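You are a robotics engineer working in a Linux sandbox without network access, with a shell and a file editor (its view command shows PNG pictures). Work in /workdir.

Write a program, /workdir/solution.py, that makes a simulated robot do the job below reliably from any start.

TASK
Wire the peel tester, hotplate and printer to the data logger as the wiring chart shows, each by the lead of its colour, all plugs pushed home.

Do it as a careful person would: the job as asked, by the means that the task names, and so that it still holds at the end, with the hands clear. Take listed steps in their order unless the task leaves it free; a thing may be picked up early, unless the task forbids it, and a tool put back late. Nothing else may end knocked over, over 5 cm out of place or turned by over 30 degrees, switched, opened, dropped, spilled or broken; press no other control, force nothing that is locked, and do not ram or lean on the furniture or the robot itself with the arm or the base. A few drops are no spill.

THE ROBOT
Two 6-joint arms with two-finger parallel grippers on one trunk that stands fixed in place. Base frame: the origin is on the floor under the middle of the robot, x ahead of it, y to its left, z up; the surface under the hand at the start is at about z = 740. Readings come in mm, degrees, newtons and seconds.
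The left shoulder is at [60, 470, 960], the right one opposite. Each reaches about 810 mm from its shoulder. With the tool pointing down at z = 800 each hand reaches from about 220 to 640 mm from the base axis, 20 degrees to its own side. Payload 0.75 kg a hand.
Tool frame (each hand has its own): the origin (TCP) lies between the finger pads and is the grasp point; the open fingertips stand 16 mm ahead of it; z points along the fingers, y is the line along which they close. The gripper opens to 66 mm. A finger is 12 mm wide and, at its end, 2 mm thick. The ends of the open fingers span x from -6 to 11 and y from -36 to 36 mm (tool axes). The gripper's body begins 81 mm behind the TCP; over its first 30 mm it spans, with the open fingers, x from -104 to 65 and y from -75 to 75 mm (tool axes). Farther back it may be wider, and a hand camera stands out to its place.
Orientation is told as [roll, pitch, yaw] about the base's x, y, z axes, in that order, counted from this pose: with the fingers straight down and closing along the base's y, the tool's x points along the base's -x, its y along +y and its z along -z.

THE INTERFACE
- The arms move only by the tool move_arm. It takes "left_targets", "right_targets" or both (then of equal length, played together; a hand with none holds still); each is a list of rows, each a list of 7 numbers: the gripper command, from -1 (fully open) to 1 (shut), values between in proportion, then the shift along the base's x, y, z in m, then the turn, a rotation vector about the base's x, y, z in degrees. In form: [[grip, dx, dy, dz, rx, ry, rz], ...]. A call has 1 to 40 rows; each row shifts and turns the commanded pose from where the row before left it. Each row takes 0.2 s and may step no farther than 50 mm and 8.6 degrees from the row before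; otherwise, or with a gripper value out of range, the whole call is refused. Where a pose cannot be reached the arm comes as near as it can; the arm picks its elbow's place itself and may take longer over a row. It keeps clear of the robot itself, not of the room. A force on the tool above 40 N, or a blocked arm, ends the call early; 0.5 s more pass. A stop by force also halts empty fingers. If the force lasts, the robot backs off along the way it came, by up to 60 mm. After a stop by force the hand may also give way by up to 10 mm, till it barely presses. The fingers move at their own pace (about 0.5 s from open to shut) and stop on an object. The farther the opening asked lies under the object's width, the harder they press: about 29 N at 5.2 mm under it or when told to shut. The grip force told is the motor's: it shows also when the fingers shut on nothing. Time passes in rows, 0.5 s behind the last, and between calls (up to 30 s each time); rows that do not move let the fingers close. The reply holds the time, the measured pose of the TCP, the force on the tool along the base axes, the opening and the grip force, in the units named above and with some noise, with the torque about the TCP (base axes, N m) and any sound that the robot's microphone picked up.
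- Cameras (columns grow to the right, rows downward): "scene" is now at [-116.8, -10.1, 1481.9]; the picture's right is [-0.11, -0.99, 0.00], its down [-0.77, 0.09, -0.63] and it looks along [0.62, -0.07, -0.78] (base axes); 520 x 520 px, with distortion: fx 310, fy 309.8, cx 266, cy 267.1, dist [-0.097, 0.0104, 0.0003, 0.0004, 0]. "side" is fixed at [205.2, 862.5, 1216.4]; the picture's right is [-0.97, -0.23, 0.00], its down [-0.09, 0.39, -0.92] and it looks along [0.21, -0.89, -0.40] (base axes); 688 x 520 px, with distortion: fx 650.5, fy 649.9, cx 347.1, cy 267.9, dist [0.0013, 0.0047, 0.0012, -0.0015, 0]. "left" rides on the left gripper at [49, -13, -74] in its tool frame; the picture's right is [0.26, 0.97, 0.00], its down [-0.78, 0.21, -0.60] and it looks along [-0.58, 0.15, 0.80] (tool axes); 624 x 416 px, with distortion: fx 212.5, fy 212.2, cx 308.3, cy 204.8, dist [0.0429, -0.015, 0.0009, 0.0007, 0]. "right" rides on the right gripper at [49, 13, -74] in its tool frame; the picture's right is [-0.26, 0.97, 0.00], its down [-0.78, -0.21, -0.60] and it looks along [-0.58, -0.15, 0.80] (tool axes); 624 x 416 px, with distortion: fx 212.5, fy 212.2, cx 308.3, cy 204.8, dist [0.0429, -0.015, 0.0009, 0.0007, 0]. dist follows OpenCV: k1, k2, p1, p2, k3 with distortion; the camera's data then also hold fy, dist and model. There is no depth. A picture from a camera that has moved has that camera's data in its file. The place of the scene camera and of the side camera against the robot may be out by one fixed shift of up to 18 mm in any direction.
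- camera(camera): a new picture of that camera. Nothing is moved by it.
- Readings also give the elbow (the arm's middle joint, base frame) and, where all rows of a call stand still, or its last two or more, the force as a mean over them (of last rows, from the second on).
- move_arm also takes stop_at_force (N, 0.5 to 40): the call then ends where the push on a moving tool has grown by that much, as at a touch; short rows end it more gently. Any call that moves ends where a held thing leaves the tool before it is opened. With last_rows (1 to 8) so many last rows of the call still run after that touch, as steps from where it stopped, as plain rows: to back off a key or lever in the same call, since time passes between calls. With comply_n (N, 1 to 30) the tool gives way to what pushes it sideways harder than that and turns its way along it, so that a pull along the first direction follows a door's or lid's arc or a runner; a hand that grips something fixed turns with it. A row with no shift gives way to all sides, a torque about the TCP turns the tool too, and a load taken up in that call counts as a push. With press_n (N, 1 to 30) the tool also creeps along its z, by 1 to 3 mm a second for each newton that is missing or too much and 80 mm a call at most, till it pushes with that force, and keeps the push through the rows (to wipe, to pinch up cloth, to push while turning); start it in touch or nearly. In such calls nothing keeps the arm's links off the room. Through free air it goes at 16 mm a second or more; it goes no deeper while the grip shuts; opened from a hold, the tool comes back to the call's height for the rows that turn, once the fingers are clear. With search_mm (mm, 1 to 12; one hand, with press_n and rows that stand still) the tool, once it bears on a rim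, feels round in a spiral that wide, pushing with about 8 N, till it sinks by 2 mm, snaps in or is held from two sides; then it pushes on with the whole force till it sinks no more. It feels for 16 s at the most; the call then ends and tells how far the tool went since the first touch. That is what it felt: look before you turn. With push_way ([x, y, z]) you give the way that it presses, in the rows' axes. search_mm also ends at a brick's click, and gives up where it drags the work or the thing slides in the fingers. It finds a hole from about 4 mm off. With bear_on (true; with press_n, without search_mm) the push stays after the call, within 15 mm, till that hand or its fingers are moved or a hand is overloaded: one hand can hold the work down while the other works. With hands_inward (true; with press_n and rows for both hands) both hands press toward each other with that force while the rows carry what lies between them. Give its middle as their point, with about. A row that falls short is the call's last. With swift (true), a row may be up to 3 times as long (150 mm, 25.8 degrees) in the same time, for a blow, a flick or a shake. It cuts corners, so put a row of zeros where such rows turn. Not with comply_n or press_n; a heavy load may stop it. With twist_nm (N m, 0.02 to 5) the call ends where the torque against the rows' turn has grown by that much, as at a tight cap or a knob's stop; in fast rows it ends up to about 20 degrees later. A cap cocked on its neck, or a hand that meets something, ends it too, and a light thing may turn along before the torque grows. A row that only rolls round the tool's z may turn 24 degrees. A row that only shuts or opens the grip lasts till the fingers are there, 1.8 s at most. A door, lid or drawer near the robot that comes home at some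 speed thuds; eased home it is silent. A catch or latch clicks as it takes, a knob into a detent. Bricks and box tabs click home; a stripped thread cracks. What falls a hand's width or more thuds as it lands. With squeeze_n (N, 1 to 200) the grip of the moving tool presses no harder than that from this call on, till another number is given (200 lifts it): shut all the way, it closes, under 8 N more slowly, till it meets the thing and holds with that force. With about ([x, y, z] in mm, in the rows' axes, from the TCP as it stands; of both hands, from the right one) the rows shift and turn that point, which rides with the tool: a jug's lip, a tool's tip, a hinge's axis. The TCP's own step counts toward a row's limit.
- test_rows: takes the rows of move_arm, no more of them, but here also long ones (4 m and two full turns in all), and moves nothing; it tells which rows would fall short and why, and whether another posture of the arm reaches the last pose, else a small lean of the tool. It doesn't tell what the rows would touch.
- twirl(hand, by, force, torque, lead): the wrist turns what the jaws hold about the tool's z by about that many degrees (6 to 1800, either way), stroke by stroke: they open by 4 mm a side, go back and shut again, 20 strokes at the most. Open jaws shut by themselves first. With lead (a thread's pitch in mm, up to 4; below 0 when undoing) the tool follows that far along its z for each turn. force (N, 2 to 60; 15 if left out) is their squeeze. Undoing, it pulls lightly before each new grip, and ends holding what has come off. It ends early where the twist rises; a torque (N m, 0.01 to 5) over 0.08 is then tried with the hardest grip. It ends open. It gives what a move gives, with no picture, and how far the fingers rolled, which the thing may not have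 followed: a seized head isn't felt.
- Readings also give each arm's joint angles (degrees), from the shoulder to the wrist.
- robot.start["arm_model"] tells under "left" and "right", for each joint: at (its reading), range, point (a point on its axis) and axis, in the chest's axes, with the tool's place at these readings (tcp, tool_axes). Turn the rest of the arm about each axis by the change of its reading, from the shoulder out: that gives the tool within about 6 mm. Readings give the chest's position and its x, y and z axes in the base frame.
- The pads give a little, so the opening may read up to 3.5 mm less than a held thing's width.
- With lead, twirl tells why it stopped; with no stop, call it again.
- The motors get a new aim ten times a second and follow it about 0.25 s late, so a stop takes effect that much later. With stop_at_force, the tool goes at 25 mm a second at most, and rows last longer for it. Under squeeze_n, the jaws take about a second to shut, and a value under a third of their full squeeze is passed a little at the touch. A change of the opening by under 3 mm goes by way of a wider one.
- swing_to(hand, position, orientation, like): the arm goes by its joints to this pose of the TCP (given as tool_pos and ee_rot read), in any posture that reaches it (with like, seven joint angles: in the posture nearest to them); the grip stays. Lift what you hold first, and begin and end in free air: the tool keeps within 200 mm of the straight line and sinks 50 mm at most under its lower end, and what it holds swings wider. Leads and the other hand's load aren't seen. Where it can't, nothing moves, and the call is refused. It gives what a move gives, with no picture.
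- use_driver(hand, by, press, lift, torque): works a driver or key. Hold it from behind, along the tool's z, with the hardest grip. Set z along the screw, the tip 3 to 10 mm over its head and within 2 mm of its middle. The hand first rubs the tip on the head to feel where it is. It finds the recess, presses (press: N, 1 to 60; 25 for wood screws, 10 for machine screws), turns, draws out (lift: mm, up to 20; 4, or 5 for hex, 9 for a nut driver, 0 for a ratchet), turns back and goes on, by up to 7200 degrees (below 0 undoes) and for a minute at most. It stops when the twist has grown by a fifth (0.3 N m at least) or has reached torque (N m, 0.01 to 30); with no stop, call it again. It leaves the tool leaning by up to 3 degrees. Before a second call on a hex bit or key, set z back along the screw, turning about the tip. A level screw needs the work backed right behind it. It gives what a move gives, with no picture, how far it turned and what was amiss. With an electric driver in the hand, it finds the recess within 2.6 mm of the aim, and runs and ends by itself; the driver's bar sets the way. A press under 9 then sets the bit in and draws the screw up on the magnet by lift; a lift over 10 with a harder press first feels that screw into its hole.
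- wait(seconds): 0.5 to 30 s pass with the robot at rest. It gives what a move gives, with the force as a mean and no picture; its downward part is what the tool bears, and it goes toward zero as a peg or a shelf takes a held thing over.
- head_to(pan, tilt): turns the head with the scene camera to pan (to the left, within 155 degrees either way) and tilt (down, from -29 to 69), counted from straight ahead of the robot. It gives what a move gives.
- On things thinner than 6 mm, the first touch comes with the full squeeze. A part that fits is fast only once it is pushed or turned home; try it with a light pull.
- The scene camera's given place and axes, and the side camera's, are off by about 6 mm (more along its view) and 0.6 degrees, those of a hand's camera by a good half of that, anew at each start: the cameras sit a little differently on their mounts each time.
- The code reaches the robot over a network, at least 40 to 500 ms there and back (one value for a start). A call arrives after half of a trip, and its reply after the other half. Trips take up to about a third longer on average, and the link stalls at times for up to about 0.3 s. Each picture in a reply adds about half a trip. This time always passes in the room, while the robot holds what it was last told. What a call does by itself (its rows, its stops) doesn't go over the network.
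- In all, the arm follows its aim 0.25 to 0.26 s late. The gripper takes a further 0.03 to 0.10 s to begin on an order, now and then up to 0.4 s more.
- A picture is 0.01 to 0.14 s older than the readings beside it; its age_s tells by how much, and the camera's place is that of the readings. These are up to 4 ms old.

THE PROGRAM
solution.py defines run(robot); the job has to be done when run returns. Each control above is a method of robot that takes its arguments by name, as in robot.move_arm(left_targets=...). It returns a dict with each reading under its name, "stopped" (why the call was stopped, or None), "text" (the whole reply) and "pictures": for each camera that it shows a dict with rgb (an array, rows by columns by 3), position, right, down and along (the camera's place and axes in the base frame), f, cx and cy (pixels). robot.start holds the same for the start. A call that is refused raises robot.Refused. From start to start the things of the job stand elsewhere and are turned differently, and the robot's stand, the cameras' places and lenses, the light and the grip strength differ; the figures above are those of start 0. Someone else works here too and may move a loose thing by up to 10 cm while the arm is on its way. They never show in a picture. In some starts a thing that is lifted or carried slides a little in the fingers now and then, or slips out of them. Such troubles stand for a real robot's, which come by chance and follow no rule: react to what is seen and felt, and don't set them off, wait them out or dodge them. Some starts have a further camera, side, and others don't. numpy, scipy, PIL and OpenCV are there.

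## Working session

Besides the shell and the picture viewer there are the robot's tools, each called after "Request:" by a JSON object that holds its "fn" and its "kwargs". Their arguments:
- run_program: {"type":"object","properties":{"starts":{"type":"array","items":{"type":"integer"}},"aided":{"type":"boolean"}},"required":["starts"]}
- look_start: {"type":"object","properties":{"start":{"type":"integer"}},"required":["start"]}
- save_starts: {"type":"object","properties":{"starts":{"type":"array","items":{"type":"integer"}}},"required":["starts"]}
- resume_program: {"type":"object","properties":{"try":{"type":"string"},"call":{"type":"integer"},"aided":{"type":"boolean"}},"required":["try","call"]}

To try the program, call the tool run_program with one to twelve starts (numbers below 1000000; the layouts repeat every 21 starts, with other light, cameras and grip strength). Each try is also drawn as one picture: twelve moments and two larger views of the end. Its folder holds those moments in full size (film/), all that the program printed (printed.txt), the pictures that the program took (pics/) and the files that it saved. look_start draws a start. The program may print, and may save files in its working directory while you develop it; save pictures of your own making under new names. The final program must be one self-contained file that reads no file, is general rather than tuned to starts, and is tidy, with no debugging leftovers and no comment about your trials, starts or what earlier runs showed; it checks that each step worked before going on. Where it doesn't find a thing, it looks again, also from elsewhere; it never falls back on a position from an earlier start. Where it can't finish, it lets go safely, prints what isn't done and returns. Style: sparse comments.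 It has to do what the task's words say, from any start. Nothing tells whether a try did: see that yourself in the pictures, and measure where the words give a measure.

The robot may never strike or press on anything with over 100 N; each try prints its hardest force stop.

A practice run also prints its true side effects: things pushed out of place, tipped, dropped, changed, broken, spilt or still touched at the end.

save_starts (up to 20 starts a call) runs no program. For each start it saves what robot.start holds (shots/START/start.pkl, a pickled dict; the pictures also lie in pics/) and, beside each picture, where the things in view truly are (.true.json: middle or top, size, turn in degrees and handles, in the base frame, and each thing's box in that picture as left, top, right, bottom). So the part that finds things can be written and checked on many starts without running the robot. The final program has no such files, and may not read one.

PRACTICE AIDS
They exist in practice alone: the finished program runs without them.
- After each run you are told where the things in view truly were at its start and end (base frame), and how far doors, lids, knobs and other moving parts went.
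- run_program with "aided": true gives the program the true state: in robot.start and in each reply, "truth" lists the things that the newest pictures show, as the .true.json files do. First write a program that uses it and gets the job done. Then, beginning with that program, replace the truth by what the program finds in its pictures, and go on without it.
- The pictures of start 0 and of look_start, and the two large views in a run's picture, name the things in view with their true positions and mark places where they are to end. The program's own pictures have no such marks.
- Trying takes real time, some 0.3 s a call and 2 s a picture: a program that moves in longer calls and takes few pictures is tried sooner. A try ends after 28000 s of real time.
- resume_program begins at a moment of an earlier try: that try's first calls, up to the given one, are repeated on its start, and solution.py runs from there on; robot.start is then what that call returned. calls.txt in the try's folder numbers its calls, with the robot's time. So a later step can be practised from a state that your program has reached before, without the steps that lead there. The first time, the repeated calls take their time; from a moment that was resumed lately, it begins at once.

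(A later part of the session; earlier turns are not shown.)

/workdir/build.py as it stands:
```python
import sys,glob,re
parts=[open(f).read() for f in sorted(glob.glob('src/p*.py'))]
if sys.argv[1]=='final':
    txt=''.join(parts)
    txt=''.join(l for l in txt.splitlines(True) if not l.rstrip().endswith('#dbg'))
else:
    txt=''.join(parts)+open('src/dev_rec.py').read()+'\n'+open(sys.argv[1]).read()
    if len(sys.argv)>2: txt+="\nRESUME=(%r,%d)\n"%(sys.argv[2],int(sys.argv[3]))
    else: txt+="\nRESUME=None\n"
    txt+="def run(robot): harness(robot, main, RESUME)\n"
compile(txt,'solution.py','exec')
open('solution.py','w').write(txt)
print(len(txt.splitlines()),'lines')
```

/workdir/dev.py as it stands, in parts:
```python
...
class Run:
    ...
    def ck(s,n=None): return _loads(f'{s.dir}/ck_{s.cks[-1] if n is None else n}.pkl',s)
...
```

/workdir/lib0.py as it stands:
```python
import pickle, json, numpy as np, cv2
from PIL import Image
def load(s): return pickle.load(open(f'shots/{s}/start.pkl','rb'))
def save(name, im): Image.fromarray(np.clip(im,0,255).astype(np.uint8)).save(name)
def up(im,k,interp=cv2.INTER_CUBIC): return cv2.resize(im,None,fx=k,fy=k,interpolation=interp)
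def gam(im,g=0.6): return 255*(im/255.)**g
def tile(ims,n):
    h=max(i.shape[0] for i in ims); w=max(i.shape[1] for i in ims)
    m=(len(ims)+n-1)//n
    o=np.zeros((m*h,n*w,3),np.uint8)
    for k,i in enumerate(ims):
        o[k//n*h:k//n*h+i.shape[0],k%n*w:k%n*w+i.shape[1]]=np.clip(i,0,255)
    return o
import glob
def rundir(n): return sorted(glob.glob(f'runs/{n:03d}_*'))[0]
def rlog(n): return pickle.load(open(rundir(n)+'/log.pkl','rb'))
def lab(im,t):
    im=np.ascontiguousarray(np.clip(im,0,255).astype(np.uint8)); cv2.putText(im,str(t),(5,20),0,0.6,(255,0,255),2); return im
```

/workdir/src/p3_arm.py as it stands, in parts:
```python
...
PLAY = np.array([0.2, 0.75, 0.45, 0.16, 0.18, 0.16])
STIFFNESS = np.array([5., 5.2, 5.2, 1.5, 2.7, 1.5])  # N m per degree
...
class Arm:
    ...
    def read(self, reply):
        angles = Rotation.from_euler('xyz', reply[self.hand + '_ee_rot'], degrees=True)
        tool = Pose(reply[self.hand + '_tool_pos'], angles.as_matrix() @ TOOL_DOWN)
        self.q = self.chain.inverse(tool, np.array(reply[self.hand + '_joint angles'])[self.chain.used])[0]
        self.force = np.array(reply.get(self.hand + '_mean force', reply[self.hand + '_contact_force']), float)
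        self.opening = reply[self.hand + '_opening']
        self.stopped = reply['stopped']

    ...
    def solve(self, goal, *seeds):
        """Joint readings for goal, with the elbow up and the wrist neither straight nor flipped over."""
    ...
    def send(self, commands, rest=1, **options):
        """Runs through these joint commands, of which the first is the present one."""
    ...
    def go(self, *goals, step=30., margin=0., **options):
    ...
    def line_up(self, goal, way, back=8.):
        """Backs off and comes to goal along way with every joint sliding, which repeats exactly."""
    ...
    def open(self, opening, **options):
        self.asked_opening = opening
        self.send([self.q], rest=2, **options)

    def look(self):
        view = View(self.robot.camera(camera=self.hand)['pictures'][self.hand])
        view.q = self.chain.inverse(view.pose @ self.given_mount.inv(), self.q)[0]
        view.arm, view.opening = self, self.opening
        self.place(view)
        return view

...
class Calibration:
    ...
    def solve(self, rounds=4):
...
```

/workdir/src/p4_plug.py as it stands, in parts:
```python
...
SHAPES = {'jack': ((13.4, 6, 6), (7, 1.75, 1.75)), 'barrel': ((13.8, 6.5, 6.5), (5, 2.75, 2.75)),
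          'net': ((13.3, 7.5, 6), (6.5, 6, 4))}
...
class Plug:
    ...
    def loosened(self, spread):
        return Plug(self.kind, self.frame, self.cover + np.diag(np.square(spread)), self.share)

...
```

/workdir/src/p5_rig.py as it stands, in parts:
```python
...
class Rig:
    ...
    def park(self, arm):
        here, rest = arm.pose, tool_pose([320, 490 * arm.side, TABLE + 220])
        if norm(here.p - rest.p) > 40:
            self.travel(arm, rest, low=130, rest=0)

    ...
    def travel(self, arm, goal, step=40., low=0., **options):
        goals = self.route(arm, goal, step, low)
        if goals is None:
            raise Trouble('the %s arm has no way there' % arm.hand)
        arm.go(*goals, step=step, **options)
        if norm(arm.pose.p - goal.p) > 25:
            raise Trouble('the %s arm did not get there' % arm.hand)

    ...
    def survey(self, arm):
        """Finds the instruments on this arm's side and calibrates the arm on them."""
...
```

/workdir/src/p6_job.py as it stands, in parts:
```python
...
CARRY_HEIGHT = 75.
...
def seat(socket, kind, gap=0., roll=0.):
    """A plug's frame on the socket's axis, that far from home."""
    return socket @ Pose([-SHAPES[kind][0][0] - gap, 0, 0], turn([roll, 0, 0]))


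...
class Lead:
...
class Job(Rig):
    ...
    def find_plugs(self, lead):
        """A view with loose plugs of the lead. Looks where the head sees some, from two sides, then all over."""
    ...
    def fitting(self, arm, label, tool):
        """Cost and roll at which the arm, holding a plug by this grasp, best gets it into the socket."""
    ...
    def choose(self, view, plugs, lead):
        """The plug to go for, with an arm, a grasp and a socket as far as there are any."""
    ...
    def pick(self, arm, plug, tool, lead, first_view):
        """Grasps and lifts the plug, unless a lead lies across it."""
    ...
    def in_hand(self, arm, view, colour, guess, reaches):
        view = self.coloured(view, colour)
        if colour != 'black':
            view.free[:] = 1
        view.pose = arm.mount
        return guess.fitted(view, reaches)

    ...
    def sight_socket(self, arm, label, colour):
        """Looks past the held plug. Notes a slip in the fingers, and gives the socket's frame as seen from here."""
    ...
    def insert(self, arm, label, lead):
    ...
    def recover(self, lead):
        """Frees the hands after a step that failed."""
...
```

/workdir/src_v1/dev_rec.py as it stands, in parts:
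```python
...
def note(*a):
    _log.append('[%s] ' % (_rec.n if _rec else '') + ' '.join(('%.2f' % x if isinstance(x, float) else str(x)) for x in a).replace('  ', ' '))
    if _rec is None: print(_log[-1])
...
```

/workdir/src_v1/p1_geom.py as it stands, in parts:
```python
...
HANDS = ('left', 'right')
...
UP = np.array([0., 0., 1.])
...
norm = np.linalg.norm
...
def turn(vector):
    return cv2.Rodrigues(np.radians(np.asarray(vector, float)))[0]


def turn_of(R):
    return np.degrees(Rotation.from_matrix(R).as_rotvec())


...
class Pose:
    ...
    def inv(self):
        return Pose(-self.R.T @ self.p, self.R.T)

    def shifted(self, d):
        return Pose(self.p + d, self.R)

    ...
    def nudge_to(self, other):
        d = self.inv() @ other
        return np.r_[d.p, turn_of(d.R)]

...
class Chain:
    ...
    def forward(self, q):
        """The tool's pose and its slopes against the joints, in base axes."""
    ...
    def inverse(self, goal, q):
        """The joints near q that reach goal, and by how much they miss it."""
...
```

```bash
cd /workdir; cat src/p2_panel.py | cut -c1-200; cat e6.py; ls runs
```

```text
# ---------------------------------------------------------------- front panels

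# Stroke font, 28 units high: advance width and polylines of each letter.
FONT = {
    'A': (29.6, '4.5,2.5 13,25 16.5,25 25,2.5|8,9.5 22,9.5'),
    'B': (29.6, '6,2.5 6,25.5 19,25.5 23.5,23 23,18 19,14.5 6,14.5|19,15 24.5,11 25,5 19,2 6,2.5'),
    'C': (29.6, '25,22.5 20.5,25.5 13,26 7,23 4.5,14 7,5.5 13.5,2 20.5,2.5 25,6'),
    'D': (29.6, '5.5,2.5 5.5,25.5 16,25.5 22.5,22.5 25.5,14 22.5,5.5 16.5,2.5 5.5,2.5'),
    'E': (27.3, '22.5,26 5.5,25.5 5.5,2.5 23,2|5.5,14 21,14'),
    'G': (31.9, '25.5,22.5 21,25.5 14,26.5 7,23 4,14 7,5 14,2 21,2 26.5,5.5 27,11.5 20,12.5'),
    'H': (29.6, '6,2.5 6,25.5|24,2.5 24,25.5|6,14.5 24,14.5'),
    'I': (11.4, '5.5,2 5.5,26'),
    'L': (25.0, '6,25.5 5.5,2.5 21,2'),
    'M': (34.1, '5.5,3 6,25.5 8,25.5 17,3.5 26.5,25 28,25.5 28.5,3'),
    'N': (29.6, '5.5,2.5 5.5,25.5 7.5,25 21.5,3 24,2.5 24.5,25.5'),
    'O': (31.9, '14,26 7,23 4,14 7.5,4.5 16,1.5 24.5,4.5 28,14 25,23 18,26 14,26'),
    'P': (27.3, '6,2.5 5.5,25.5 18,25.5 22.5,22.5 23,16 18.5,12.5 5.5,12'),
    'R': (29.6, '5.5,2.5 5.5,25 18.5,25.5 24,22.5 24,17 19.5,12.5 5.5,13|17,12.5 24,2.5'),
    'S': (27.3, '22.5,24 18,26 9,25.5 5,21.5 7,17 21.5,12.5 24,7 18.5,2 9.5,2.5 5,5'),
    'T': (25.0, '3.5,25.5 21.5,25.5|12.5,25.5 12.5,2.5'),
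    'U': (29.6, '5,25.5 5.5,8 8,3.5 15,2 21.5,4 24,8.5 24,25.5'),
    'V': (27.3, '4,25.5 13,2.5 14.5,2.5 23.5,25.5'),
    '1': (22.8, '5.5,23 11,25 12.5,25.5 12.5,2.5|5.5,2.5 18.5,2.5'),
    '2': (22.8, '4.5,23 9,26 15,25.5 18,21.5 16.5,16.5 6.5,7.5 4,3 18,2.5'),
    '3': (22.8, '4.5,23.5 8.5,26 15,25.5 18,21.5 15,15 10.5,14.5|15,14 19,7.5 15.5,2.5 8.5,2 4,5'),
    ' ': (11.4, ''),
}
KERNING = {'AT': -3, 'TA': -3, 'AV': -3, 'A ': -2.3, 'L ': -0.7, ' T': -0.7}

# A panel's frame: origin in its middle at socket height, x into it, z up; u = -y runs to the right.
# Plate width, foot of the red stripe, height of the labels, the name's place and size, and
# for each socket its label, place, kind and letter size.
LOGGER = 'DATA LOGGER'
PANELS = {
    'PEEL TESTER': (248, 25.2, 17.15, (-22.3, 7.65),
                    [('LOAD', -40, 'jack', 8.0), ('TRAVEL', 20, 'jack', 5.75), ('MOTOR', 80, 'barrel', 6.1)]),
    LOGGER: (258, 30, 21.25, (-21.65, 7.45),
             [('CH 1', -105, 'jack', 9.53), ('CH 2', -63, 'jack', 9.53), ('CH 3', -21, 'jack', 9.53),
              ('OUT 1', 21, 'barrel', 7.73), ('OUT 2', 63, 'barrel', 7.73), ('NET', 105, 'net', 9.76)]),
    'HOTPLATE': (128, 25.2, 17.15, (-22.3, 7.65), [('PROBE', -32, 'jack', 6.34), ('HEATER', 32, 'barrel', 5.58)]),
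    'PRINTER': (88, 25.2, 17.15, (-22.3, 7.8), [('DATA', 0, 'net', 8.58)]),
}
SOCKETS = {label: (name, u, kind) for name, panel in PANELS.items() for label, u, kind, _ in panel[4]}
SOCKET_HEIGHT = 35.
FINE = 8


def write(image, text, x, y, size, shade):
    starts = np.cumsum([0] + [FONT[c][0] + KERNING.get(text[i:i + 2], 0) for i, c in enumerate(text)])
    k = size / 28
    for c, start in zip(text, starts - starts[-1] / 2):
        for stroke in filter(None, FONT[c][1].split('|')):
            p = np.array([point.split(',') for point in stroke.split()], float)
            line = np.c_[x + k * (p[:, 0] + start), y - k * (p[:, 1] - 14)]
            cv2.polylines(image, [np.rint(16 * line).astype(np.int32)], False, shade,
                          max(1, round(5.5 * k - 1)), cv2.LINE_AA, 4)


def plane_grid(half_u, half_v, step, u0=0., v0=0.):
    nu, nv = round(half_u / step), round(half_v / step)
    u, v = np.meshgrid(u0 + step * np.arange(-nu, nu + 1), v0 - step * np.arange(-nv, nv + 1))
    return np.stack([np.zeros_like(u), -u, v], -1)


class Panel:
    def __init__(self, name):
        self.name = name
        self.width, stripe, label_v, (name_v, name_size), sockets = PANELS[name]
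        grid = plane_grid(self.width / 2, 36, 1 / FINE)
        u, v = -grid[..., 1], grid[..., 2]
        self.origin = np.array([u.shape[1] - 1, u.shape[0] - 1]) / 2
        image = np.full(u.shape, 250, np.uint8)
        image[(v > stripe) & (v < stripe + 2.8)] = 75
        write(image, name, *self.spot(-0.2, name_v), FINE * name_size, 92)
        half = 0.43 * name_size * len(name)
        self.patches = [(x, name_v + 0.5, 8, 6) for x in np.linspace(6 - half, half - 6, 2 + int(half // 8))]
        for label, x, kind, size in sockets:
            write(image, label, *self.spot(x - 0.15, label_v), FINE * size, 60)
            if kind == 'net':
                image[(abs(u - x) < 9.5) & (abs(v) < 9.5)] = 135
                image[(abs(u - x) < 6.3) & (abs(v) < 4.3)] = 30
            else:
                image[np.hypot(u - x, v) < 7] = 135
                image[np.hypot(u - x, v) < (2 if kind == 'jack' else 3)] = 20
            self.patches += [(x, 0, 11, 11), (x - 9, label_v, 9, 7), (x + 9, label_v, 9, 7)]
        self.image = image.astype(np.float32)
        self.blurred = {}

    def spot(self, u, v):
        return self.origin[0] + FINE * u, self.origin[1] - FINE * v

    def template(self, grid, blur):
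        blur = round(blur * 4) / 4 or 0.25
        if blur not in self.blurred:
            self.blurred[blur] = cv2.GaussianBlur(self.image, (0, 0), blur * FINE)
        x, y = self.spot(-grid[..., 1], grid[..., 2])
        return cv2.remap(self.blurred[blur], x.astype(np.float32), y.astype(np.float32), cv2.INTER_LINEAR,
                         borderMode=cv2.BORDER_REPLICATE)


def correlate(image, free, template, share):
    """Normalised correlation over the free pixels, where these hold that share of the template's pattern."""
    t = template - template.mean()
    i = (image - (image * free).sum() / (free.sum() + 1)) * free
    one = np.ones_like(t)
    n, st, stt, si, sii, sit = (cv2.matchTemplate(a.astype(np.float32), b, cv2.TM_CCORR) for a, b in
                                ((free, one), (free, t), (free, t * t), (i, one), (i * i, one), (i, t)))
    n = np.maximum(n, 1)
    var_t, var_i = np.maximum(stt - st * st / n, 0), np.maximum(sii - si * si / n, 0)
    score = (sit - st * si / n) / np.sqrt(var_t * (var_i + n) + 1e-6)
    return np.where(var_t > share * (t * t).sum(), score, -1), var_t / (t * t).sum()


def flatten(view, frame, grid):
    uv = view.project(frame @ grid)
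    return view.at(uv).mean(-1), (view.at(uv, view.free) > 0.99).astype(np.float32)


def search_panel(view, panel, frame, reach_u, depths, rolls, yaws):
    """Looks for the panel around frame. Gives the score and the frame that fit best."""
    step = 1.5
    template = panel.template(plane_grid(panel.width / 2 - 2, 28, step), 1.75)
    template = template - cv2.GaussianBlur(template, (0, 0), 5)
    grid = plane_grid(panel.width / 2 + reach_u, 65, step)
    best = (-1, frame)
    for depth, roll, yaw in itertools.product(depths, rolls, yaws):
        guess = frame.nudged([depth, 0, 0, 0, 0, yaw]).nudged([0, 0, 0, roll, 0, 0])
        image, free = flatten(view, guess, grid)
        image = cv2.GaussianBlur(np.log(image + 10) * free, (0, 0), 1) / (cv2.GaussianBlur(free, (0, 0), 1) + 1e-3)
        image -= cv2.GaussianBlur(image * free, (0, 0), 5) / (cv2.GaussianBlur(free, (0, 0), 5) + 1e-3)
        score, seen = correlate(100 * np.clip(image, -0.4, 0.25), free, template, 0.4)
        _, top, _, (x, y) = cv2.minMaxLoc(score * seen ** 0.3)
        if top > best[0]:
            best = (top, guess @ Pose(grid[y + template.shape[0] // 2, x + template.shape[1] // 2]))
    return best


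def match_patches(view, panel, frame, reach, patches=None):
    """Points of the panel, and the pixels at which they show."""
    points, pixels = [], []
    for u, v, half_u, half_v in patches or panel.patches:
        c = view.pose.inv() @ (frame @ [0, -u, v])
        if not view.at(view.pixels(c[None]), np.ones_like(view.free))[0] > 0.99:
            continue
        grain = 1 / np.linalg.svd((view.slopes(c) @ view.pose.R.T @ frame.R)[:, 1:])[1]
        if grain[1] > 2.6:
            continue
        step = max(1 / 3, reach / 12)
        template = panel.template(plane_grid(half_u, half_v, step, u, v), max(0.4 * grain.sum(), step))
        margin = round(reach / step)
        grid = plane_grid((round(half_u / step) + margin) * step, (round(half_v / step) + margin) * step, step, u, v)
        score, _ = correlate(*flatten(view, frame, grid), template, 0.45)
        _, top, _, (x, y) = cv2.minMaxLoc(score)
        around = score[max(y - 1, 0):y + 2, max(x - 1, 0):x + 2]
        if top < 0.8 or around.size < 9 or around.min() < 0:
            continue
        slope = np.array([around[1, 2] - around[1, 0], around[2, 1] - around[0, 1]]) / 2
        mixed = (around[0, 0] + around[2, 2] - around[0, 2] - around[2, 0]) / 4
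        bend = np.array([[around[1, 0] + around[1, 2] - 2 * top, mixed], [mixed, around[0, 1] + around[2, 1] - 2 * top]])
        if np.linalg.eigvalsh(bend)[1] > -0.012 * step ** 2:
            continue
        du, dv = step * (np.array([x, y]) - margin - np.linalg.solve(bend, slope))
        points.append([0, -u, v])
        pixels.append(view.project(frame @ [0, -u - du, v - dv]))
    return np.array(points, float).reshape(-1, 3), np.array(pixels).reshape(-1, 2)


def fit_points(view, frame, points, pixels, spread):
    """Moves frame so that its points show at the pixels. Gives it, its information matrix and the inliers."""
    guess, stiffness = frame, np.diag(1 / np.square(spread))
    for scale in (8, 4, 2, 1, 0.6, 0.6):
        to_camera = view.pose.inv() @ frame
        c = to_camera @ points
        miss = pixels - view.pixels(c)
        weight = 1 / (1 + (miss ** 2).sum(1) / scale ** 2) ** 2
        J = (view.slopes(c) @ to_camera.R @ motion_slopes(points)).reshape(-1, 6)
        JW = J.T * np.repeat(weight, 2) / 0.2 ** 2
        frame = frame.nudged(np.linalg.solve(JW @ J + stiffness, JW @ miss.ravel() + stiffness @ frame.nudge_to(guess)))
    return frame, JW @ J, weight > 0.25


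def track_panel(view, panel, frame, reaches, spread):
    """The panel's frame as this view shows it, with its information matrix and the count of patches."""
    for reach in reaches:
        points, pixels = match_patches(view, panel, frame, reach)
        if len(points) == 0:
            return frame, None, 0
        frame, information, inliers = fit_points(view, frame, points, pixels, spread)
    return frame, information, int(inliers.sum())

def main(robot, job=None):
    arm = job.arms['left']; label = 'LOAD'; colour = 'red'
    kind = arm.held.kind; length = tip_length(kind)
    roll = job.fitting_roll(arm, label, arm.held.frame.inv())
    place = lambda socket, gap, off=(0, 0): seat(socket @ Pose([0, *off]), kind, gap, roll) @ arm.held.frame.inv()
    socket = job.socket(label); way = socket.R[:, 0]
    tip = Pose([SHAPES[kind][0][0] + length, 0, 0])
    held0 = arm.held
    for off in ((0, 0), (0, 2.5), (0, -2.5), (2.5, 0), (-2.5, 0), (0, 0)):
        arm.line_up(place(socket, length + STANDOFF), way)
        s = job.sight_socket(arm, label, colour)
        arm.held = held0
        where = lambda: (s.inv() @ arm.pose @ arm.held.frame @ tip).p
        for depth in (-10, -7, -4.5, -2.5):
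            o = where() - np.r_[0, off]
            arm.glide(s.R @ np.r_[depth - o[0], -0.7 * o[1:]])
        before = where()
        r = robot.move_arm(left_targets=[[1., 0, 0, 0, 0, 0, 0]] * 10, press_n=15, search_mm=4, push_way=way.tolist())
        arm.read(r); arm.slack = np.zeros(6)
        note('off', off, before, '->', where(), arm.force, r.get('heard'), r['stopped'], r['clock'])
        note(r['text'][:330].replace('\n', ' | '))
        job.in_hand_note(arm, colour)
        tr = []
        for k in range(14):
            if where()[0] < -8: break
            arm.glide(-3 * way); tr.append(np.r_[where(), arm.force[0]].round(1).tolist())
        note('pull', tr)
        job.in_hand_note(arm, colour)
003_start0
004_start0
005_start0
005_start21
006_start1
006_start17
007_start1
008_start1
009_start1
010_start1
011_start1
012_start1
013_start1
013_start2
014_start1
015_start1
016_start3
016_start4
016_start5
016_start6
```

```bash
cd /workdir; for s in 4 3 6; do echo == $s; ./lg 016_start$s | grep -a "push\|reseat \|press 26" | cut -c1-150; done | head -90
```

```text
== 4
[58] push left OUT 1 True [-2.65 1. -2.39] [ 9.09 -1.21 -2.5 ] -28 66.48 11.90
[80] push left MOTOR True [-1.53 -0.23 0.28] [ 9.79 -0.16 -1.33] 0 91.48 11.70
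[100] push right OUT 2 True [-2.8 1.29 -0.62] [10.53 1.51 -2.28] 35 68.07 12.00
[120] push right HEATER True [-4.81 -1.19 -0.9 ] [10.55 0.24 -1.07] 0 83.40 12.00
[139] push right DATA True [-1.42 0.45 -0.1 ] [11.83 0.8 -0.88] 0 98.61 14.60
[158] push right NET True [-3.25 -0.05 -0.62] [11.27 1.06 -0.07] 0 53.77 14.80
[178] push left CH 2 False [-3.17 -0.88 -1.07] [ 0.11 -7.42 -6.52] -7 72.36 10.90
[185] press 26 {} None hand): the force on the tool passed its limit a [-15.69 9.49 4.57]
[185] push left CH 2 False [-2.8 -0.67 -0.41] [18.69 -2.9 15.77] -7 52.37 10.90
[204] push left LOAD True [-1.47 0.41 1.08] [13.16 0.42 -1.37] 0 102.54 11.00
[223] push left CH 3 True [-2.66 -0.35 -0.58] [13.57 -0.8 -2.24] -21 71.22 10.80
[258] push right PROBE True [-3.11 -0.52 -0.19] [13.54 1.04 -0.86] 0 71.51 11.20
[319] push left CH 1 True [-2.94 -0.82 0.56] [12.22 0.07 -0.49] 0 73.32 11.00
[352] push left TRAVEL True [-2.66 -0.15 0.21] [12.63 -0.11 -0.93] 0 98.52 10.90
[359] reseat DATA 14.90 [-0.9 -0.19 0.38] [ 1.08 0.69 -1.4 ]
[365] reseat HEATER 12.10 [-3.61 0.14 -0.97] [ 1.55 0.65 -1.26]
[371] reseat PROBE 10.90 [-2.28 0.21 -0.88] [ 1.66 1.05 -1.86]
[377] reseat NET 14.90 [-1.72 0.63 -0.15] [ 2.09 1.67 -2.05]
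[389] reseat OUT 1 11.90 [2.15 0.55 1.18] [ 1.23 -2.88 -5.52]
[395] reseat CH 3 10.80 [-1.13 -0.03 -0.07] [ 1.04 -0.83 -2.21]
[406] reseat CH 1 11.30 [-0.28 -0.5 -4.63] [ 0.6 -0.71 -1.13]
[412] reseat MOTOR 11.70 [ 1.56 -0.31 -1.12] [ 0.74 -0.1 -1.32]
[418] reseat TRAVEL 11.20 [ 1.33 0.01 -0.14] [ 0.94 0.36 -1.44]
[424] reseat LOAD 10.60 [-0.12 -0.13 1.23] [ 0.95 -0.02 -1.12]
[467] push left CH 2 False [-2.72 -1.85 0.58] [-0.63 -5.13 -8.34] -7 72.39 10.80
[474] push left CH 2 True [-2.85 1.09 0.44] [12.66 -0.69 -1.69] -7 68.26 10.80
[481] reseat DATA 14.90 [-0.9 -0.22 1.56] [ 0.88 0.7 -1.4 ]
[487] reseat HEATER 12.00 [-0.43 0.01 0.44] [ 1.55 0.64 -0.58]
[493] reseat PROBE 11.00 [-0.98 -0.07 -0.37] [ 1.25 0.95 -1.17]
[499] reseat NET 15.00 [-2.35 0.87 -1.24] [ 1.89 1.87 -1.36]
[511] reseat OUT 1 12.00 [0.39 1.32 3.21] [ 2.23 -2.68 -4.92]
[517] reseat CH 3 11.20 [ 1.01 -0.31 -1.15] [ 1.24 -0.92 -1.91]
[523] reseat CH 2 10.90 [ 0.3 -1.45 -3.25] [ 1.01 -1.38 -1.01]
[529] reseat CH 1 10.90 [ 0.69 -0.15 -1.88] [ 0.81 -0.2 -0.52]
[535] reseat MOTOR 11.90 [ 1.06 -0.31 0.7 ] [ 1.14 -0.1 -1.12]
[541] reseat TRAVEL 10.60 [ 1.33 -0.28 -0.01] [ 1.24 -0.22 -2.13]
[547] reseat LOAD 10.90 [-0.13 -0.92 0.56] [ 0.95 -0.32 -1.64]
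== 3
[58] push left MOTOR True [-3.19 -0.78 -0.66] [10.9 -1.18 -0.7 ] 0 80.93 12.10
[78] push left OUT 1 True [-2.58 -0.14 -0.42] [11.22 -1.09 -0.86] -35 51.72 11.80
[97] push right OUT 2 True [-3.73 0.84 -0.95] [ 9.23 1.29 -0.63] 28 70.02 11.80
[117] push right HEATER True [-2.62 -0.39 0.21] [ 8.83 -0.06 -1. ] 0 88.73 12.10
[136] push left CH 2 True [-5.23 1.2 -3.7 ] [14.03 -0.72 -2.66] -21 65.62 10.70
[155] push left LOAD True [-2.94 -1.34 -0.93] [15.05 0.74 -2.41] 0 96.47 10.70
[176] press 26 {} snap t hand): the force on the tool passed its limit [-15.58 -11.7 5.21]
[176] push right NET True [-3.14 -1.64 -2.25] [11.81 1.59 -1.97] 0 50.50 14.80
[195] push right DATA True [-2.24 0.09 0.49] [9.63 1.41 0.71] 0 100.38 15.00
[260] push left CH 1 True [-2.53 -0.83 -0.42] [14.4 -0.23 -2.55] 0 71.81 11.00
[306] push left TRAVEL True [-2.79 -1.31 0.25] [15.29 0.97 -4.73] 0 88.85 10.90
[326] push left CH 3 True [-2.11 1.75 -1.34] [13.09 -0.07 -2.53] -28 55.99 11.00
[363] push right PROBE True [-3.58 -0.36 -0.79] [13.44 0.16 -0.31] 0 79.03 10.60
[374] reseat HEATER 11.90 [-1.07 0.75 -0.68] [ 3.43 0.08 -0.56]
[379] reseat HEATER 11.60 [4.13 1.46 1.84] [ 1.56 0.99 -3.96]
[385] reseat PROBE 10.60 [-0.61 1.01 -1.07] [ 1.32 0.93 -1.29]
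[391] reseat NET 14.90 [-1.74 1.04 -1.57] [ 2.63 1.5 -0.43]
[396] reseat NET 14.90 [ 2.28 1.01 -3. ] [ 1.14 1.68 -2.44]
[402] reseat OUT 2 11.80 [ 2.87 -0.67 1.84] [ 3.43 1.47 -2.44]
[407] reseat OUT 2 11.80 [ 2.92 0.84 -0.88] [ 1.27 1.66 -3.05]
[414] reseat OUT 1 11.60 [3. 2.69 1.61] [ 1.85 -3.48 -5.47]
[420] reseat CH 3 11.00 [ 1.1 0.58 -0.54] [ 0.91 -1.61 -1.36]
[426] reseat CH 2 10.90 [ 1.12 0.07 -2.86] [ 0.92 -1.17 -1.73]
[432] reseat CH 1 10.90 [ 0.61 -0.17 -3.71] [ 1.26 -1.39 -1.42]
[438] reseat MOTOR 12.00 [ 1.03 0.77 -3.54] [ 1.32 -0.95 -1.71]
[444] reseat TRAVEL 10.70 [ 1.63 0.18 -1.77] [ 1.14 -1.04 -0.94]
[450] reseat LOAD 10.50 [ 1.49 0.58 -0.39] [ 0.73 -0.64 -0.94]
[486] press 26 {} None [-29.29 -2.25 -0.08]
[486] push right DATA False [-2.82 -0.66 0.25] [ 7.18 1.07 -10.17] 0 95.57 11.70
[494] press 26 {} None [-29.61 -0.06 8.07]
[494] push right DATA False [-2.51 -0.17 -0.02] [ 11.04 -1.81 -13.97] 0 87.31 11.70
[505] reseat HEATER 11.70 [ 0.24 0.8 -0.79] [ 1.02 0.38 -0.65]
[511] reseat PROBE 10.80 [-1.85 1.14 0.26] [ 1.48 1.04 -0.92]
[517] reseat NET 14.90 [-1.14 0.97 -2.4 ] [ 1.46 1.46 -0.9 ]
[523] reseat OUT 2 11.70 [ 0.56 0.46 -0.78] [ 1.23 0.94 -1.22]
[536] reseat CH 3 11.00 [2.52 2.09 1.18] [ 1.57 -2.02 -3.56]
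[542] reseat CH 2 11.10 [ 2.72 1. -1.2 ] [ 0.71 -1.45 -2.23]
[548] reseat CH 1 10.90 [-0.2 0.98 -1.44] [ 0.98 -0.85 -0.94]
[554] reseat MOTOR 11.70 [-0.2 0.45 -2.58] [ 1.12 -1.08 -1.04]
[560] reseat TRAVEL 10.90 [ 0.2 1.42 -0.16] [ 1.05 -0.19 -0.92]
[566] reseat LOAD 10.50 [2.5 0.97 0.43] [ 0.72 -0.5 -1.41]
[603] push right DATA False [-3.13 1.5 0.11] [ 2.16 -3.74 -2.3 ] 0 103.45 11.70
[611] press 26 {} None [-24.59 -2.05 3.54]
[611] push right DATA False [-3.39 0.17 0.41] [ 13.14 1.63 -17.54] 0 97.19 11.80
[622] reseat HEATER 11.60 [0.56 0.57 0.83] [ 1.09 0.3 -0.58]
[628] reseat PROBE 10.60 [-2.33 1.04 -0.02] [ 1.3 1.21 -1.08]
[634] reseat NET 14.90 [-1.18 0.66 -1.75] [ 1.47 1.29 -1.01]
[640] reseat OUT 2 11.80 [0.88 0.28 0.42] [ 0.71 0.68 -1.54]
[647] reseat OUT 1 11.80 [4.39 2.54 1.55] [ 2.29 -2.81 -5.14]
[653] reseat CH 3 10.80 [ 4.53 1.31 -1.49] [ 1.07 -1.57 -2.95]
[659] reseat CH 2 10.90 [ 0.01 -0.18 -2.93] [ 0.74 -1.62 -2.06]
```

```bash
cd /workdir; grep -n "def glide" -A28 src_v1/p3_arm.py; python3 - <<'E'
import pickle
c=pickle.load(open('runs/016_start4/calls.pkl','rb'))
n=0
for k,v in c.items():
    if 'press_n' in v[1]:
        n+=1
        if n in (1,2,14,20): print(k,v[1]['press_n'],v[1].get('search_mm'),v[2]['text'][:900]); print()
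print([k for k in v[2]])
E
```

```text
158:    def glide(self, shift, force=(0, 0, 0), spin=(0, 0, 0), step=3., rest=1):
159-        """Shifts the command in a straight line, and adds what the soft joints need to push harder by force."""
160-        J = self.chain.forward(self.q)[1]
161-        change = np.r_[shift, spin] + J @ (np.degrees(J[:3].T @ force) / 1000 / STIFFNESS)
162-        count = int(norm(change[:3]) / step) + 1
163-        grip = float(np.clip(1 - self.asked_opening / 33, -1, 1))
164-        rows = [[grip] + (change / count / [1000, 1000, 1000, 1, 1, 1]).tolist()] * count + [[grip] + [0.] * 6] * rest
165-        command = self.q + self.slack + np.linalg.solve(J, change)
166-        reply = self.robot.move_arm(**{self.hand + '_targets': rows})
167-        self.read(reply)
168-        self.slack = command - self.q
169-        self.check()
170-        return reply
171-
172-    def open(self, opening, **options):
173-        self.asked_opening = opening
174-        self.send([self.q], rest=2, **options)
175-
176-    def look(self):
177-        view = View(self.robot.camera(camera=self.hand)['pictures'][self.hand])
178-        view.q = self.chain.inverse(view.pose @ self.given_mount.inv(), self.q)[0]
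179-        view.arm, view.opening = self, self.opening
180-        self.place(view)
181-        return view
182-
183-    def place(self, view):
184-        view.tool = self.at(view.q)
185-        view.pose = view.tool @ self.mount
186-        view.free[:] = 1
58 17 4 clock: 128.1
left_tool_pos: [517.2, 34.3, 787.3]
left_ee_rot: [-28.2, -12.1, 5.9]
left_contact_force: [-2.5, 2.4, 3.7]
left_mean force: [-12.3, 8.68, 4.33]
left_moment: [-0.08, -0.15, 0.09]
left_opening: 11.9
left_gripper_force: 29.4
left_joint angles: [40.1, 51.5, 0.0, 66.5, 20.0, 35.2, 29.3]
left_elbow: [267.9, 294.9, 1099.1]
right_tool_pos: [327.7, -490.4, 965.8]
right_ee_rot: [-0.1, -1.6, -0.7]
right_contact_force: [0.7, -0.1, 0.1]
right_mean force: [0.92, 0.02, -0.32]
right_moment: [-0.03, 0.06, 0.0]
right_opening: 66.1
right_gripper_force: 0.0
right_joint angles: [-4.4, -15.0, 0.0, 124.4, 0.0, 69.0, -3.8]
right_elbow: [43.9, -469.7, 1263.6]
left joints allow a turn about the tool's z of: [200.0, -140.0]
the left tool went since the first touch: [6.8, -0.2, -0.3]
chest position: [-0.0, 0.0, 959.9]
chest axes: [[1.0, 0.0, 0.0002], [0.0, 1.0, 0.0], [-0.0002, 0.0, 1.0]]
head pan, tilt:

80 17 4 clock: 174.3
left_tool_pos: [516.2, 258.6, 788.3]
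left_ee_rot: [0.2, -13.0, 0.0]
left_contact_force: [-3.1, 1.7, 3.4]
left_mean force: [-11.68, 4.06, 3.51]
left_moment: [-0.09, -0.21, 0.02]
left_opening: 11.7
left_gripper_force: 28.8
left_joint angles: [27.3, 36.2, 0.0, 91.5, -9.4, 41.1, 33.8]
left_elbow: [259.2, 368.1, 1166.9]
right_tool_pos: [327.4, -490.1, 965.7]
right_ee_rot: [-0.1, -1.7, -0.6]
right_contact_force: [0.5, 0.4, -0.4]
right_mean force: [0.27, -0.17, -0.04]
right_moment: [0.0, 0.0, 0.01]
right_opening: 66.1
right_gripper_force: 0.2
right_joint angles: [-4.4, -15.1, 0.0, 124.5, 0.1, 68.9, -3.8]
right_elbow: [39.1, -463.9, 1263.8]
left joints allow a turn about the tool's z of: [210.0, -140.0]
the left tool went since the first touch: [6.1, 0.1, 0.2]
chest position: [-0.1, 0.0, 959.9]
chest axes: [[1.0, 0.0, 0.0002], [0.0, 1.0, 0.0], [-0.0002, 0.0, 1.0]]
head pan, tilt: [5

352 17 4 clock: 759.1
left_tool_pos: [517.3, 318.8, 788.5]
left_ee_rot: [-0.9, -13.2, 1.5]
left_contact_force: [-3.5, 0.2, 5.7]
left_mean force: [-11.37, 2.86, 3.65]
left_moment: [-0.04, -0.15, -0.02]
left_opening: 10.9
left_gripper_force: 28.8
left_joint angles: [19.9, 32.6, 0.0, 98.5, -6.7, 36.5, 26.3]
left_elbow: [259.7, 399.2, 1180.0]
right_tool_pos: [324.3, -489.8, 956.3]
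right_ee_rot: [-0.8, 0.0, 0.4]
right_contact_force: [-0.7, -0.2, -0.3]
right_mean force: [-0.51, 0.1, 0.52]
right_moment: [-0.01, -0.11, 0.0]
right_opening: 31.9
right_gripper_force: 0.1
right_joint angles: [-3.6, -13.9, 0.0, 125.4, -0.9, 68.6, -3.8]
right_elbow: [46.6, -468.6, 1266.0]
left joints allow a turn about the tool's z of: [200.0, -150.0]
the left tool went since the first touch: [12.9, 0.6, 1.1]
chest position: [-0.1, 0.0, 959.9]
chest axes: [[1.0, 0.0, 0.0003], [0.0, 1.0, 0.0001], [-0.0003, -0.0001, 1.0]]
head p

395 15 None clock: 834.1
left_tool_pos: [519.7, 72.9, 784.5]
left_ee_rot: [-21.4, -13.4, 5.6]
left_contact_force: [-24.8, 19.0, 12.7]
left_mean force: [-19.44, 15.75, 12.53]
left_moment: [0.07, 0.07, 0.16]
left_opening: 10.8
left_gripper_force: 28.9
left_joint angles: [38.7, 48.6, 0.0, 71.0, 10.7, 36.6, 34.5]
left_elbow: [264.6, 303.2, 1114.6]
right_tool_pos: [327.4, -486.7, 975.4]
right_ee_rot: [0.7, -1.2, 0.6]
right_contact_force: [2.0, -0.7, -0.7]
right_mean force: [2.11, 0.0, -0.38]
right_moment: [0.02, -0.06, -0.02]
right_opening: 35.9
right_gripper_force: 0.0
right_joint angles: [-4.2, -15.4, 0.0, 122.8, 0.9, 71.5, -5.1]
right_elbow: [40.7, -469.3, 1263.9]
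left joints allow a turn about the tool's z of: [210.0, -140.0]
chest position: [-0.6, 0.4, 960.0]
chest axes: [[1.0, 0.0, 0.0007], [0.0, 1.0, -0.0003], [-0.0007, 0.0003, 1.0]]
head pan, tilt: [5.2, 53.9]
stops so far: 1, the hardest at 43 N

['stopped', 'text', 'taken', 'pictures']
```

```bash
cd /workdir; ./lg 016_start3 | grep -a "press 15" | cut -c1-100 | head -16; ls shots/3/pics; python3 - <<'E'
import json,glob
f=glob.glob('shots/3/pics/*scene*.true.json')[0]
t=json.load(open(f))
print(str(t)[:2500])
E
```

```text
[374] press 15 {} None [-17.78 -6.77 14.01]
[379] press 15 {} None [-17.31 -6.31 12.32]
[385] press 15 {} None [-18.4 -7.83 12.17]
[391] press 15 {} None [-18.04 -11.14 12.11]
[396] press 15 {} None [-17.28 -11.42 12.6 ]
[402] press 15 {} None [-18.28 -14.92 10.17]
[407] press 15 {} None [-18. -14.39 11.76]
[414] press 15 {} None [-19.49 17.97 8.76]
[420] press 15 {} None [-20.21 18.63 11.64]
[426] press 15 {} None [-19.57 16.05 12.13]
[432] press 15 {} None [-18.98 12.2 12.14]
[438] press 15 {} None [-18.97 8.91 12.59]
[444] press 15 {} None [-18.58 5.88 12.02]
[450] press 15 {} None [-18.94 4.1 12.12]
[505] press 15 {} None [-18.29 -7.6 13.12]
[511] press 15 {} None [-18.29 -8.3 11.4 ]
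000_left.json
000_left.png
000_left.true.json
000_right.json
000_right.png
000_right.true.json
000_scene.json
000_scene.png
000_scene.true.json
000_side.json
000_side.png
000_side.true.json
{'time_s': 0.0, 'things': [{'name': 'red lead', 'centre': [458.0, 63.0, 742.0], 'corners': [[419.0, 185.0, 746.0], [462.0, -50.0, 742.0], [492.0, -43.0, 742.0], [459.0, 191.0, 746.0]], 'top_z': 746.0, 'box': [206, 292, 289, 313]}, {'name': 'red plug', 'centre': [416.0, 209.0, 746.0], 'size': [12.0, 12.0, 52.0], 'yaw': 9.0, 'tilt': 90, 'foot_top_z': [740.0, 752.0], 'box': [188, 310, 207, 316]}, {'name': 'red plug', 'centre': [455.0, 215.0, 746.0], 'size': [12.0, 12.0, 52.0], 'yaw': 9.0, 'tilt': 90, 'foot_top_z': [740.0, 752.0], 'box': [189, 298, 206, 304]}, {'name': 'blue lead', 'centre': [315.0, -63.0, 743.0], 'corners': [[290.0, -188.0, 746.0], [326.0, -190.0, 746.0], [332.0, 52.0, 743.0], [303.0, 51.0, 748.0]], 'top_z': 749.0, 'box': [247, 337, 342, 357]}, {'name': 'blue plug', 'centre': [286.0, -212.0, 746.0], 'size': [12.0, 12.0, 52.0], 'yaw': 170.0, 'tilt': 90, 'foot_top_z': [740.0, 752.0], 'box': [341, 353, 362, 361]}, {'name': 'blue plug', 'centre': [326.0, -214.0, 746.0], 'size': [12.0, 12.0, 52.0], 'yaw': -180.0, 'tilt': 90, 'foot_top_z': [740.0, 752.0], 'box': [340, 341, 360, 347]}, {'name': 'black lead', 'centre': [470.0, 176.0, 743.0], 'corners': [[432.0, 302.0, 746.0], [466.0, 71.0, 746.0], [513.0, 77.0, 744.0], [471.0, 298.0, 746.0]], 'top_z': 746.0, 'box': [167, 285, 249, 310]}, {'name': 'black plug', 'centre': [434.0, 324.0, 746.0], 'size': [13.0, 13.0, 48.0], 'yaw': -6.0, 'tilt': 90, 'foot_top_z': [740.0, 753.0], 'box': [152, 303, 168, 309]}, {'name': 'black plug', 'centre': [474.0, 319.0, 746.0], 'size': [13.0, 13.0, 48.0], 'yaw': -6.0, 'tilt': 90, 'foot_top_z': [740.0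, 753.0], 'box': [157, 292, 173, 298]}, {'name': 'yellow lead', 'centre': [294.0, 168.0, 744.0], 'corners': [[260.0, 291.0, 746.0], [295.0, 52.0, 743.0], [321.0, 53.0, 747.0], [299.0, 295.0, 746.0]], 'top_z': 748.0, 'box': [156, 339, 251, 363]}, {'name': 'yellow plug', 'centre': [258.0, 315.0, 746.0], 'size': [12.0, 12.0, 52.0], 'yaw': 6.0, 'tilt': 90, 'foot_top_z': [740.0, 752.0], 'box': [137, 358, 157, 365]}, {'name': 'yellow plug', 'centre': [297.0, 319.0, 746.0], 'size': [12.0, 12.0, 52.0], 'yaw': 3.0, 'tilt': 90, 'foot_top_z': [740.0, 752.0], 'box': [139, 345, 159, 351]}, {'name': 'orange lead', 'centre': [399.0, -67.0, 742.0], 'corners': [[356.0, 40.0, 742.0], [418.0, -193.0, 746.0], [452.0, -184.0, 746.0], [384.0, 45.0, 742.0]], 'top_z': 746.0, 'box': [251, 305, 337, 334]}, {'name': 'orange plug', 'centre': [422.0, -214.0, 746.0], 'size': [13.0, 13.0, 48.0], 'yaw': -1
```

```bash
cd /workdir; cat > sl1.py <<'E'
exec(open('dev.py').read())
r=Run('016_start4'); job=r.ck(r.cks[0])
for h in HANDS:
    arm=job.arms[h]; ch=arm.chain
    cmd=ch.forward(ch.q0)[0]; E=[];T=[]
    for k in sorted(r.calls):
        name,kw,e,_=r.calls[k]
        if name!='move_arm' or h+'_targets' not in kw: continue
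        if 'press_n' in kw or e['stopped']: break
        for row in kw[h+'_targets']:
            cmd=Pose(cmd.p+1000*np.array(row[1:4]),turn(row[4:])@cmd.R)
        arm.read(e); qc=ch.inverse(cmd,arm.q)[0]; J=ch.forward(arm.q)[1]
        tau=-(np.degrees(J[:3].T@np.array(e[h+'_contact_force']))/1000+J[3:].T@np.array(e[h+'_moment']))
        E.append(qc-arm.q);T.append(tau)
    E=np.array(E);T=np.array(T); print(h,len(E))
    for j in range(6):
        A=np.c_[T[:,j],np.ones(len(T))]; c=np.linalg.lstsq(A,E[:,j],rcond=None)[0]
        print(j,'K %.2f off %.2f resid %.3f spread %.2f'%(1/c[0],c[1],np.std(A@c-E[:,j]),np.std(E[:,j])), 'tau',np.round(np.percentile(T[:,j],[5,50,95]),2))
E
python3 sl1.py
```

```text
left 23
0 K 6.64 off 0.03 resid 0.404 spread 0.41 tau [-0.63  0.02  0.42]
1 K 1.66 off 0.45 resid 0.456 spread 0.70 tau [-1.27 -0.14  1.15]
2 K 1.52 off -0.84 resid 0.567 spread 0.84 tau [-1.58 -0.47  1.16]
3 K -1.20 off 0.34 resid 1.404 spread 1.41 tau [-0.18 -0.02  0.18]
4 K -2.10 off -0.17 resid 0.728 spread 0.77 tau [-0.96 -0.1   0.57]
5 K -0.12 off -0.10 resid 1.350 spread 1.37 tau [-0.04  0.    0.05]
right 22
0 K 1.52 off -0.45 resid 2.412 spread 2.42 tau [-0.81 -0.1   0.33]
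1 K -1.25 off -2.56 resid 2.121 spread 2.25 tau [-1.44  0.11  1.56]
2 K -0.53 off 4.59 resid 4.595 spread 4.80 tau [-0.94 -0.03  1.12]
3 K -0.66 off 2.07 resid 17.192 spread 17.19 tau [-0.12  0.03  0.2 ]
4 K 0.42 off -4.05 resid 3.972 spread 4.24 tau [-1.03 -0.18  0.89]
5 K -0.04 off -7.19 resid 17.864 spread 17.88 tau [-0.04 -0.01  0.05]
```

```bash
cd /workdir; cat > sl1.py <<'E'
exec(open('dev.py').read())
r=Run('016_start4'); job=r.ck(r.cks[0])
for h in HANDS:
    arm=job.arms[h]; ch=arm.chain
    E=[];T=[]; prev=None; TT=[]
    for k in sorted(r.calls):
        name,kw,e,_=r.calls[k]
        if name!='move_arm' or h+'_targets' not in kw: continue
        arm.read(e); tool,J=ch.forward(arm.q)
        tau=-(np.degrees(J[:3].T@np.array(e[h+'_contact_force']))/1000+J[3:].T@np.array(e[h+'_moment']))
        if prev is not None and 'press_n' not in kw and not e['stopped']:
            rows=np.array(kw[h+'_targets']); sh=rows.sum(0)[1:4]*1000
            if 3<np.abs(rows[:,1:4]).sum()*1000<60:
                Q=np.eye(3)
                for row in rows: Q=turn(row[4:])@Q
                d=np.r_[sh-(tool.p-prev[0].p), turn_of(Q@(tool.R@prev[0].R.T).T)]
                E.append(np.linalg.solve(J,d)); T.append(tau-prev[1]); TT.append(tau)
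        prev=(tool,tau)
    E=np.array(E);T=np.array(T); TT=np.array(TT); print(h,len(E))
    for j in range(6):
        A=np.c_[T[:,j],np.ones(len(T))]; c=np.linalg.lstsq(A,E[:,j],rcond=None)[0]
        print(j,'K %.2f off %.2f resid %.3f spread %.2f'%(1/c[0],c[1],np.std(A@c-E[:,j]),np.std(E[:,j])), 'tau',np.round(np.percentile(TT[:,j],[5,50,95]),2))
E
python3 sl1.py
```

```text
left 69
0 K 1.48 off -0.00 resid 0.295 spread 0.54 tau [-0.71 -0.01  0.46]
1 K 5.28 off -0.14 resid 0.463 spread 0.54 tau [-1.22 -0.05  1.8 ]
2 K 4.87 off -0.02 resid 0.317 spread 0.47 tau [-1.74 -0.7   0.94]
3 K 0.73 off -0.14 resid 0.910 spread 0.95 tau [-0.23 -0.01  0.21]
4 K 5.66 off -0.01 resid 0.350 spread 0.38 tau [-1.19 -0.4   0.35]
5 K -0.47 off 0.17 resid 0.896 spread 0.90 tau [-0.05  0.01  0.05]
right 45
0 K 14.15 off -0.05 resid 0.265 spread 0.27 tau [-0.49  0.09  0.5 ]
1 K 1.85 off -0.17 resid 0.478 spread 0.68 tau [-1.41  0.19  1.04]
2 K 6.26 off -0.06 resid 0.406 spread 0.44 tau [-1.56 -0.7   0.76]
3 K 0.71 off -0.04 resid 0.802 spread 0.84 tau [-0.2  -0.04  0.13]
4 K 9.31 off 0.04 resid 0.435 spread 0.44 tau [-1.07 -0.6   0.27]
5 K -0.17 off 0.04 resid 0.735 spread 0.79 tau [-0.07 -0.01  0.04]
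```

```bash
cd /workdir; cat > e8.py <<'E'
def drive(arm, change, rest=1):
    """adds a joint change to the command"""
    command = arm.q + arm.slack + change
    n = int(np.abs(change).max() / 0.5) + 1
    reply = arm.send([arm.q + arm.slack + change * k / n for k in range(n + 1)], rest=rest)
    arm.slack = command - arm.q
    return reply

def truth_of(robot, colour, socket):
    t = [x for x in (robot.truth or []) if x['name'] == colour + ' plug']
    if not t: return None
    x = min(t, key=lambda x: norm(np.array(x['centre']) - socket.p))
    return x['centre'], x['yaw'], x['tilt']

def trial(job, arm, label, lead, off, mode):
    robot = job.robot
    kind, length = lead.kind, 2 * SHAPES[lead.kind][1][0]
    tip = Pose([SHAPES[kind][0][0] + length, 0, 0])
    roll = job.fitting(arm, label, arm.held.frame.inv())[1]
    socket = job.socket(label); way = socket.R[:, 0]
    def before(gap, up=0.): return seat(socket @ Pose([0, *off]), kind, length + gap, roll).shifted(up * UP) @ arm.held.frame.inv()
    def where(): return (socket.inv() @ arm.pose @ arm.held.frame @ tip).p
    job.travel(arm, before(22, 28), step=25, low=CARRY_HEIGHT if where()[0] < -40 else 0, rest=2)
    socket = job.sight_socket(arm, label, lead.colour)
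    arm.go(before(11, 14), before(11), step=10, margin=-2)
    for _ in range(3):
        miss = arm.line_up(before(3), way)
        if norm(miss[1:]) < 0.6: break
    note('TRIAL', label, off, mode, 'roll', roll, 'elbow', arm.q[2], 'lineups', _ + 1, where())
    J = arm.chain.forward(arm.q)[1]
    slide = np.linalg.solve(J, np.r_[way, 0, 0, 0]); give = np.degrees(J[:3].T @ way) / 1000 / STIFFNESS
    note('  C', (J @ give)[:3], 'slide', slide)
    s, F, last, snaps = where()[0], 0., where()[0], 0
    for k in range(22):
        d = where()[0]
        s2 = d + 2.5
        F2 = F + (3 if d - last < 1.2 and k else 0) if k else 2.
        if F2 > 24: break
        r = drive(arm, slide * (s2 - s) + give * (F2 - F)); s, F, last = s2, F2, d
        note('   ', 'F %.0f' % F, where(), arm.force, r.get('heard') or '', str(r['stopped'] or '')[:40])
        if r['stopped']: break
        snaps += bool(snaps or r.get('heard'))
        if snaps > 2 or (F > 9 and where()[0] < 2.5): break
    d = where()[0]
    drive(arm, slide * (d - s) - give * F); s, F = d, 0
    view = arm.look()
    seen = job.in_hand(arm, view, lead.colour, arm.held.loosened([2.5, 0.2, 2, 0.3, 3, 0.2]), (9, 5, 3, 2))
    note('  unloaded', where(), arm.force, 'slip', arm.held.frame.nudge_to(seen.frame)[::2], seen.share, truth_of(robot, lead.colour, socket), socket.p)
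    drive(arm, -2 * PLAY * np.sign(slide) * 0.8)
    last = where()[0]
    for k in range(20):
        d = where()[0]
        if d < -4: break
        s2 = d - 3
        F2 = F - 3 if last - d < 1.2 else min(F + 3, 0)
        r = drive(arm, slide * (s2 - s) + give * (F2 - F)); s, F, last = s2, F2, d
        if d > length - 5: note('    pull', 'F %.0f' % F, where(), arm.force, r.get('heard') or '')
    drive(arm, -give * F - 6 * slide)
    arm.slack = PLAY * -np.sign(slide)

def main(robot, job=None):
    job = Job(robot)
    for a in job.arms.values(): job.park(a)
    for a in job.arms.values(): job.survey(a)
    for colour, label, other in (('black', 'OUT 1', 'MOTOR'), ('red', 'CH 2', 'LOAD'), ('green', 'NET', 'DATA')):
        lead = Lead(colour, label, other)
        try:
            view, plugs = job.find_plugs(lead)
            plug, arm, tool, lab = job.choose(view, plugs, lead)
            if not job.pick(arm, plug, tool, lead, view): continue
            for off in ((0, 0), (1, 0), (-1, 0), (0, 1), (0, -1)):
                trial(job, arm, label, lead, off, 'own')
            job.insert(arm, label, lead)
        except Trouble as t:
            note('TROUBLE', str(t)); job.recover(lead)
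E
python3 build.py e8.py; python3 - <<'E'
import pickle
print(type(pickle.load(open('/workdir/runs/007_start1/calls.pkl','rb'))))
E
grep -l "truth" runs/*/calls.pkl | head -3
```

```text
1577 lines
<class 'dict'>
runs/006_start1/calls.pkl
runs/006_start17/calls.pkl
runs/007_start1/calls.pkl
```

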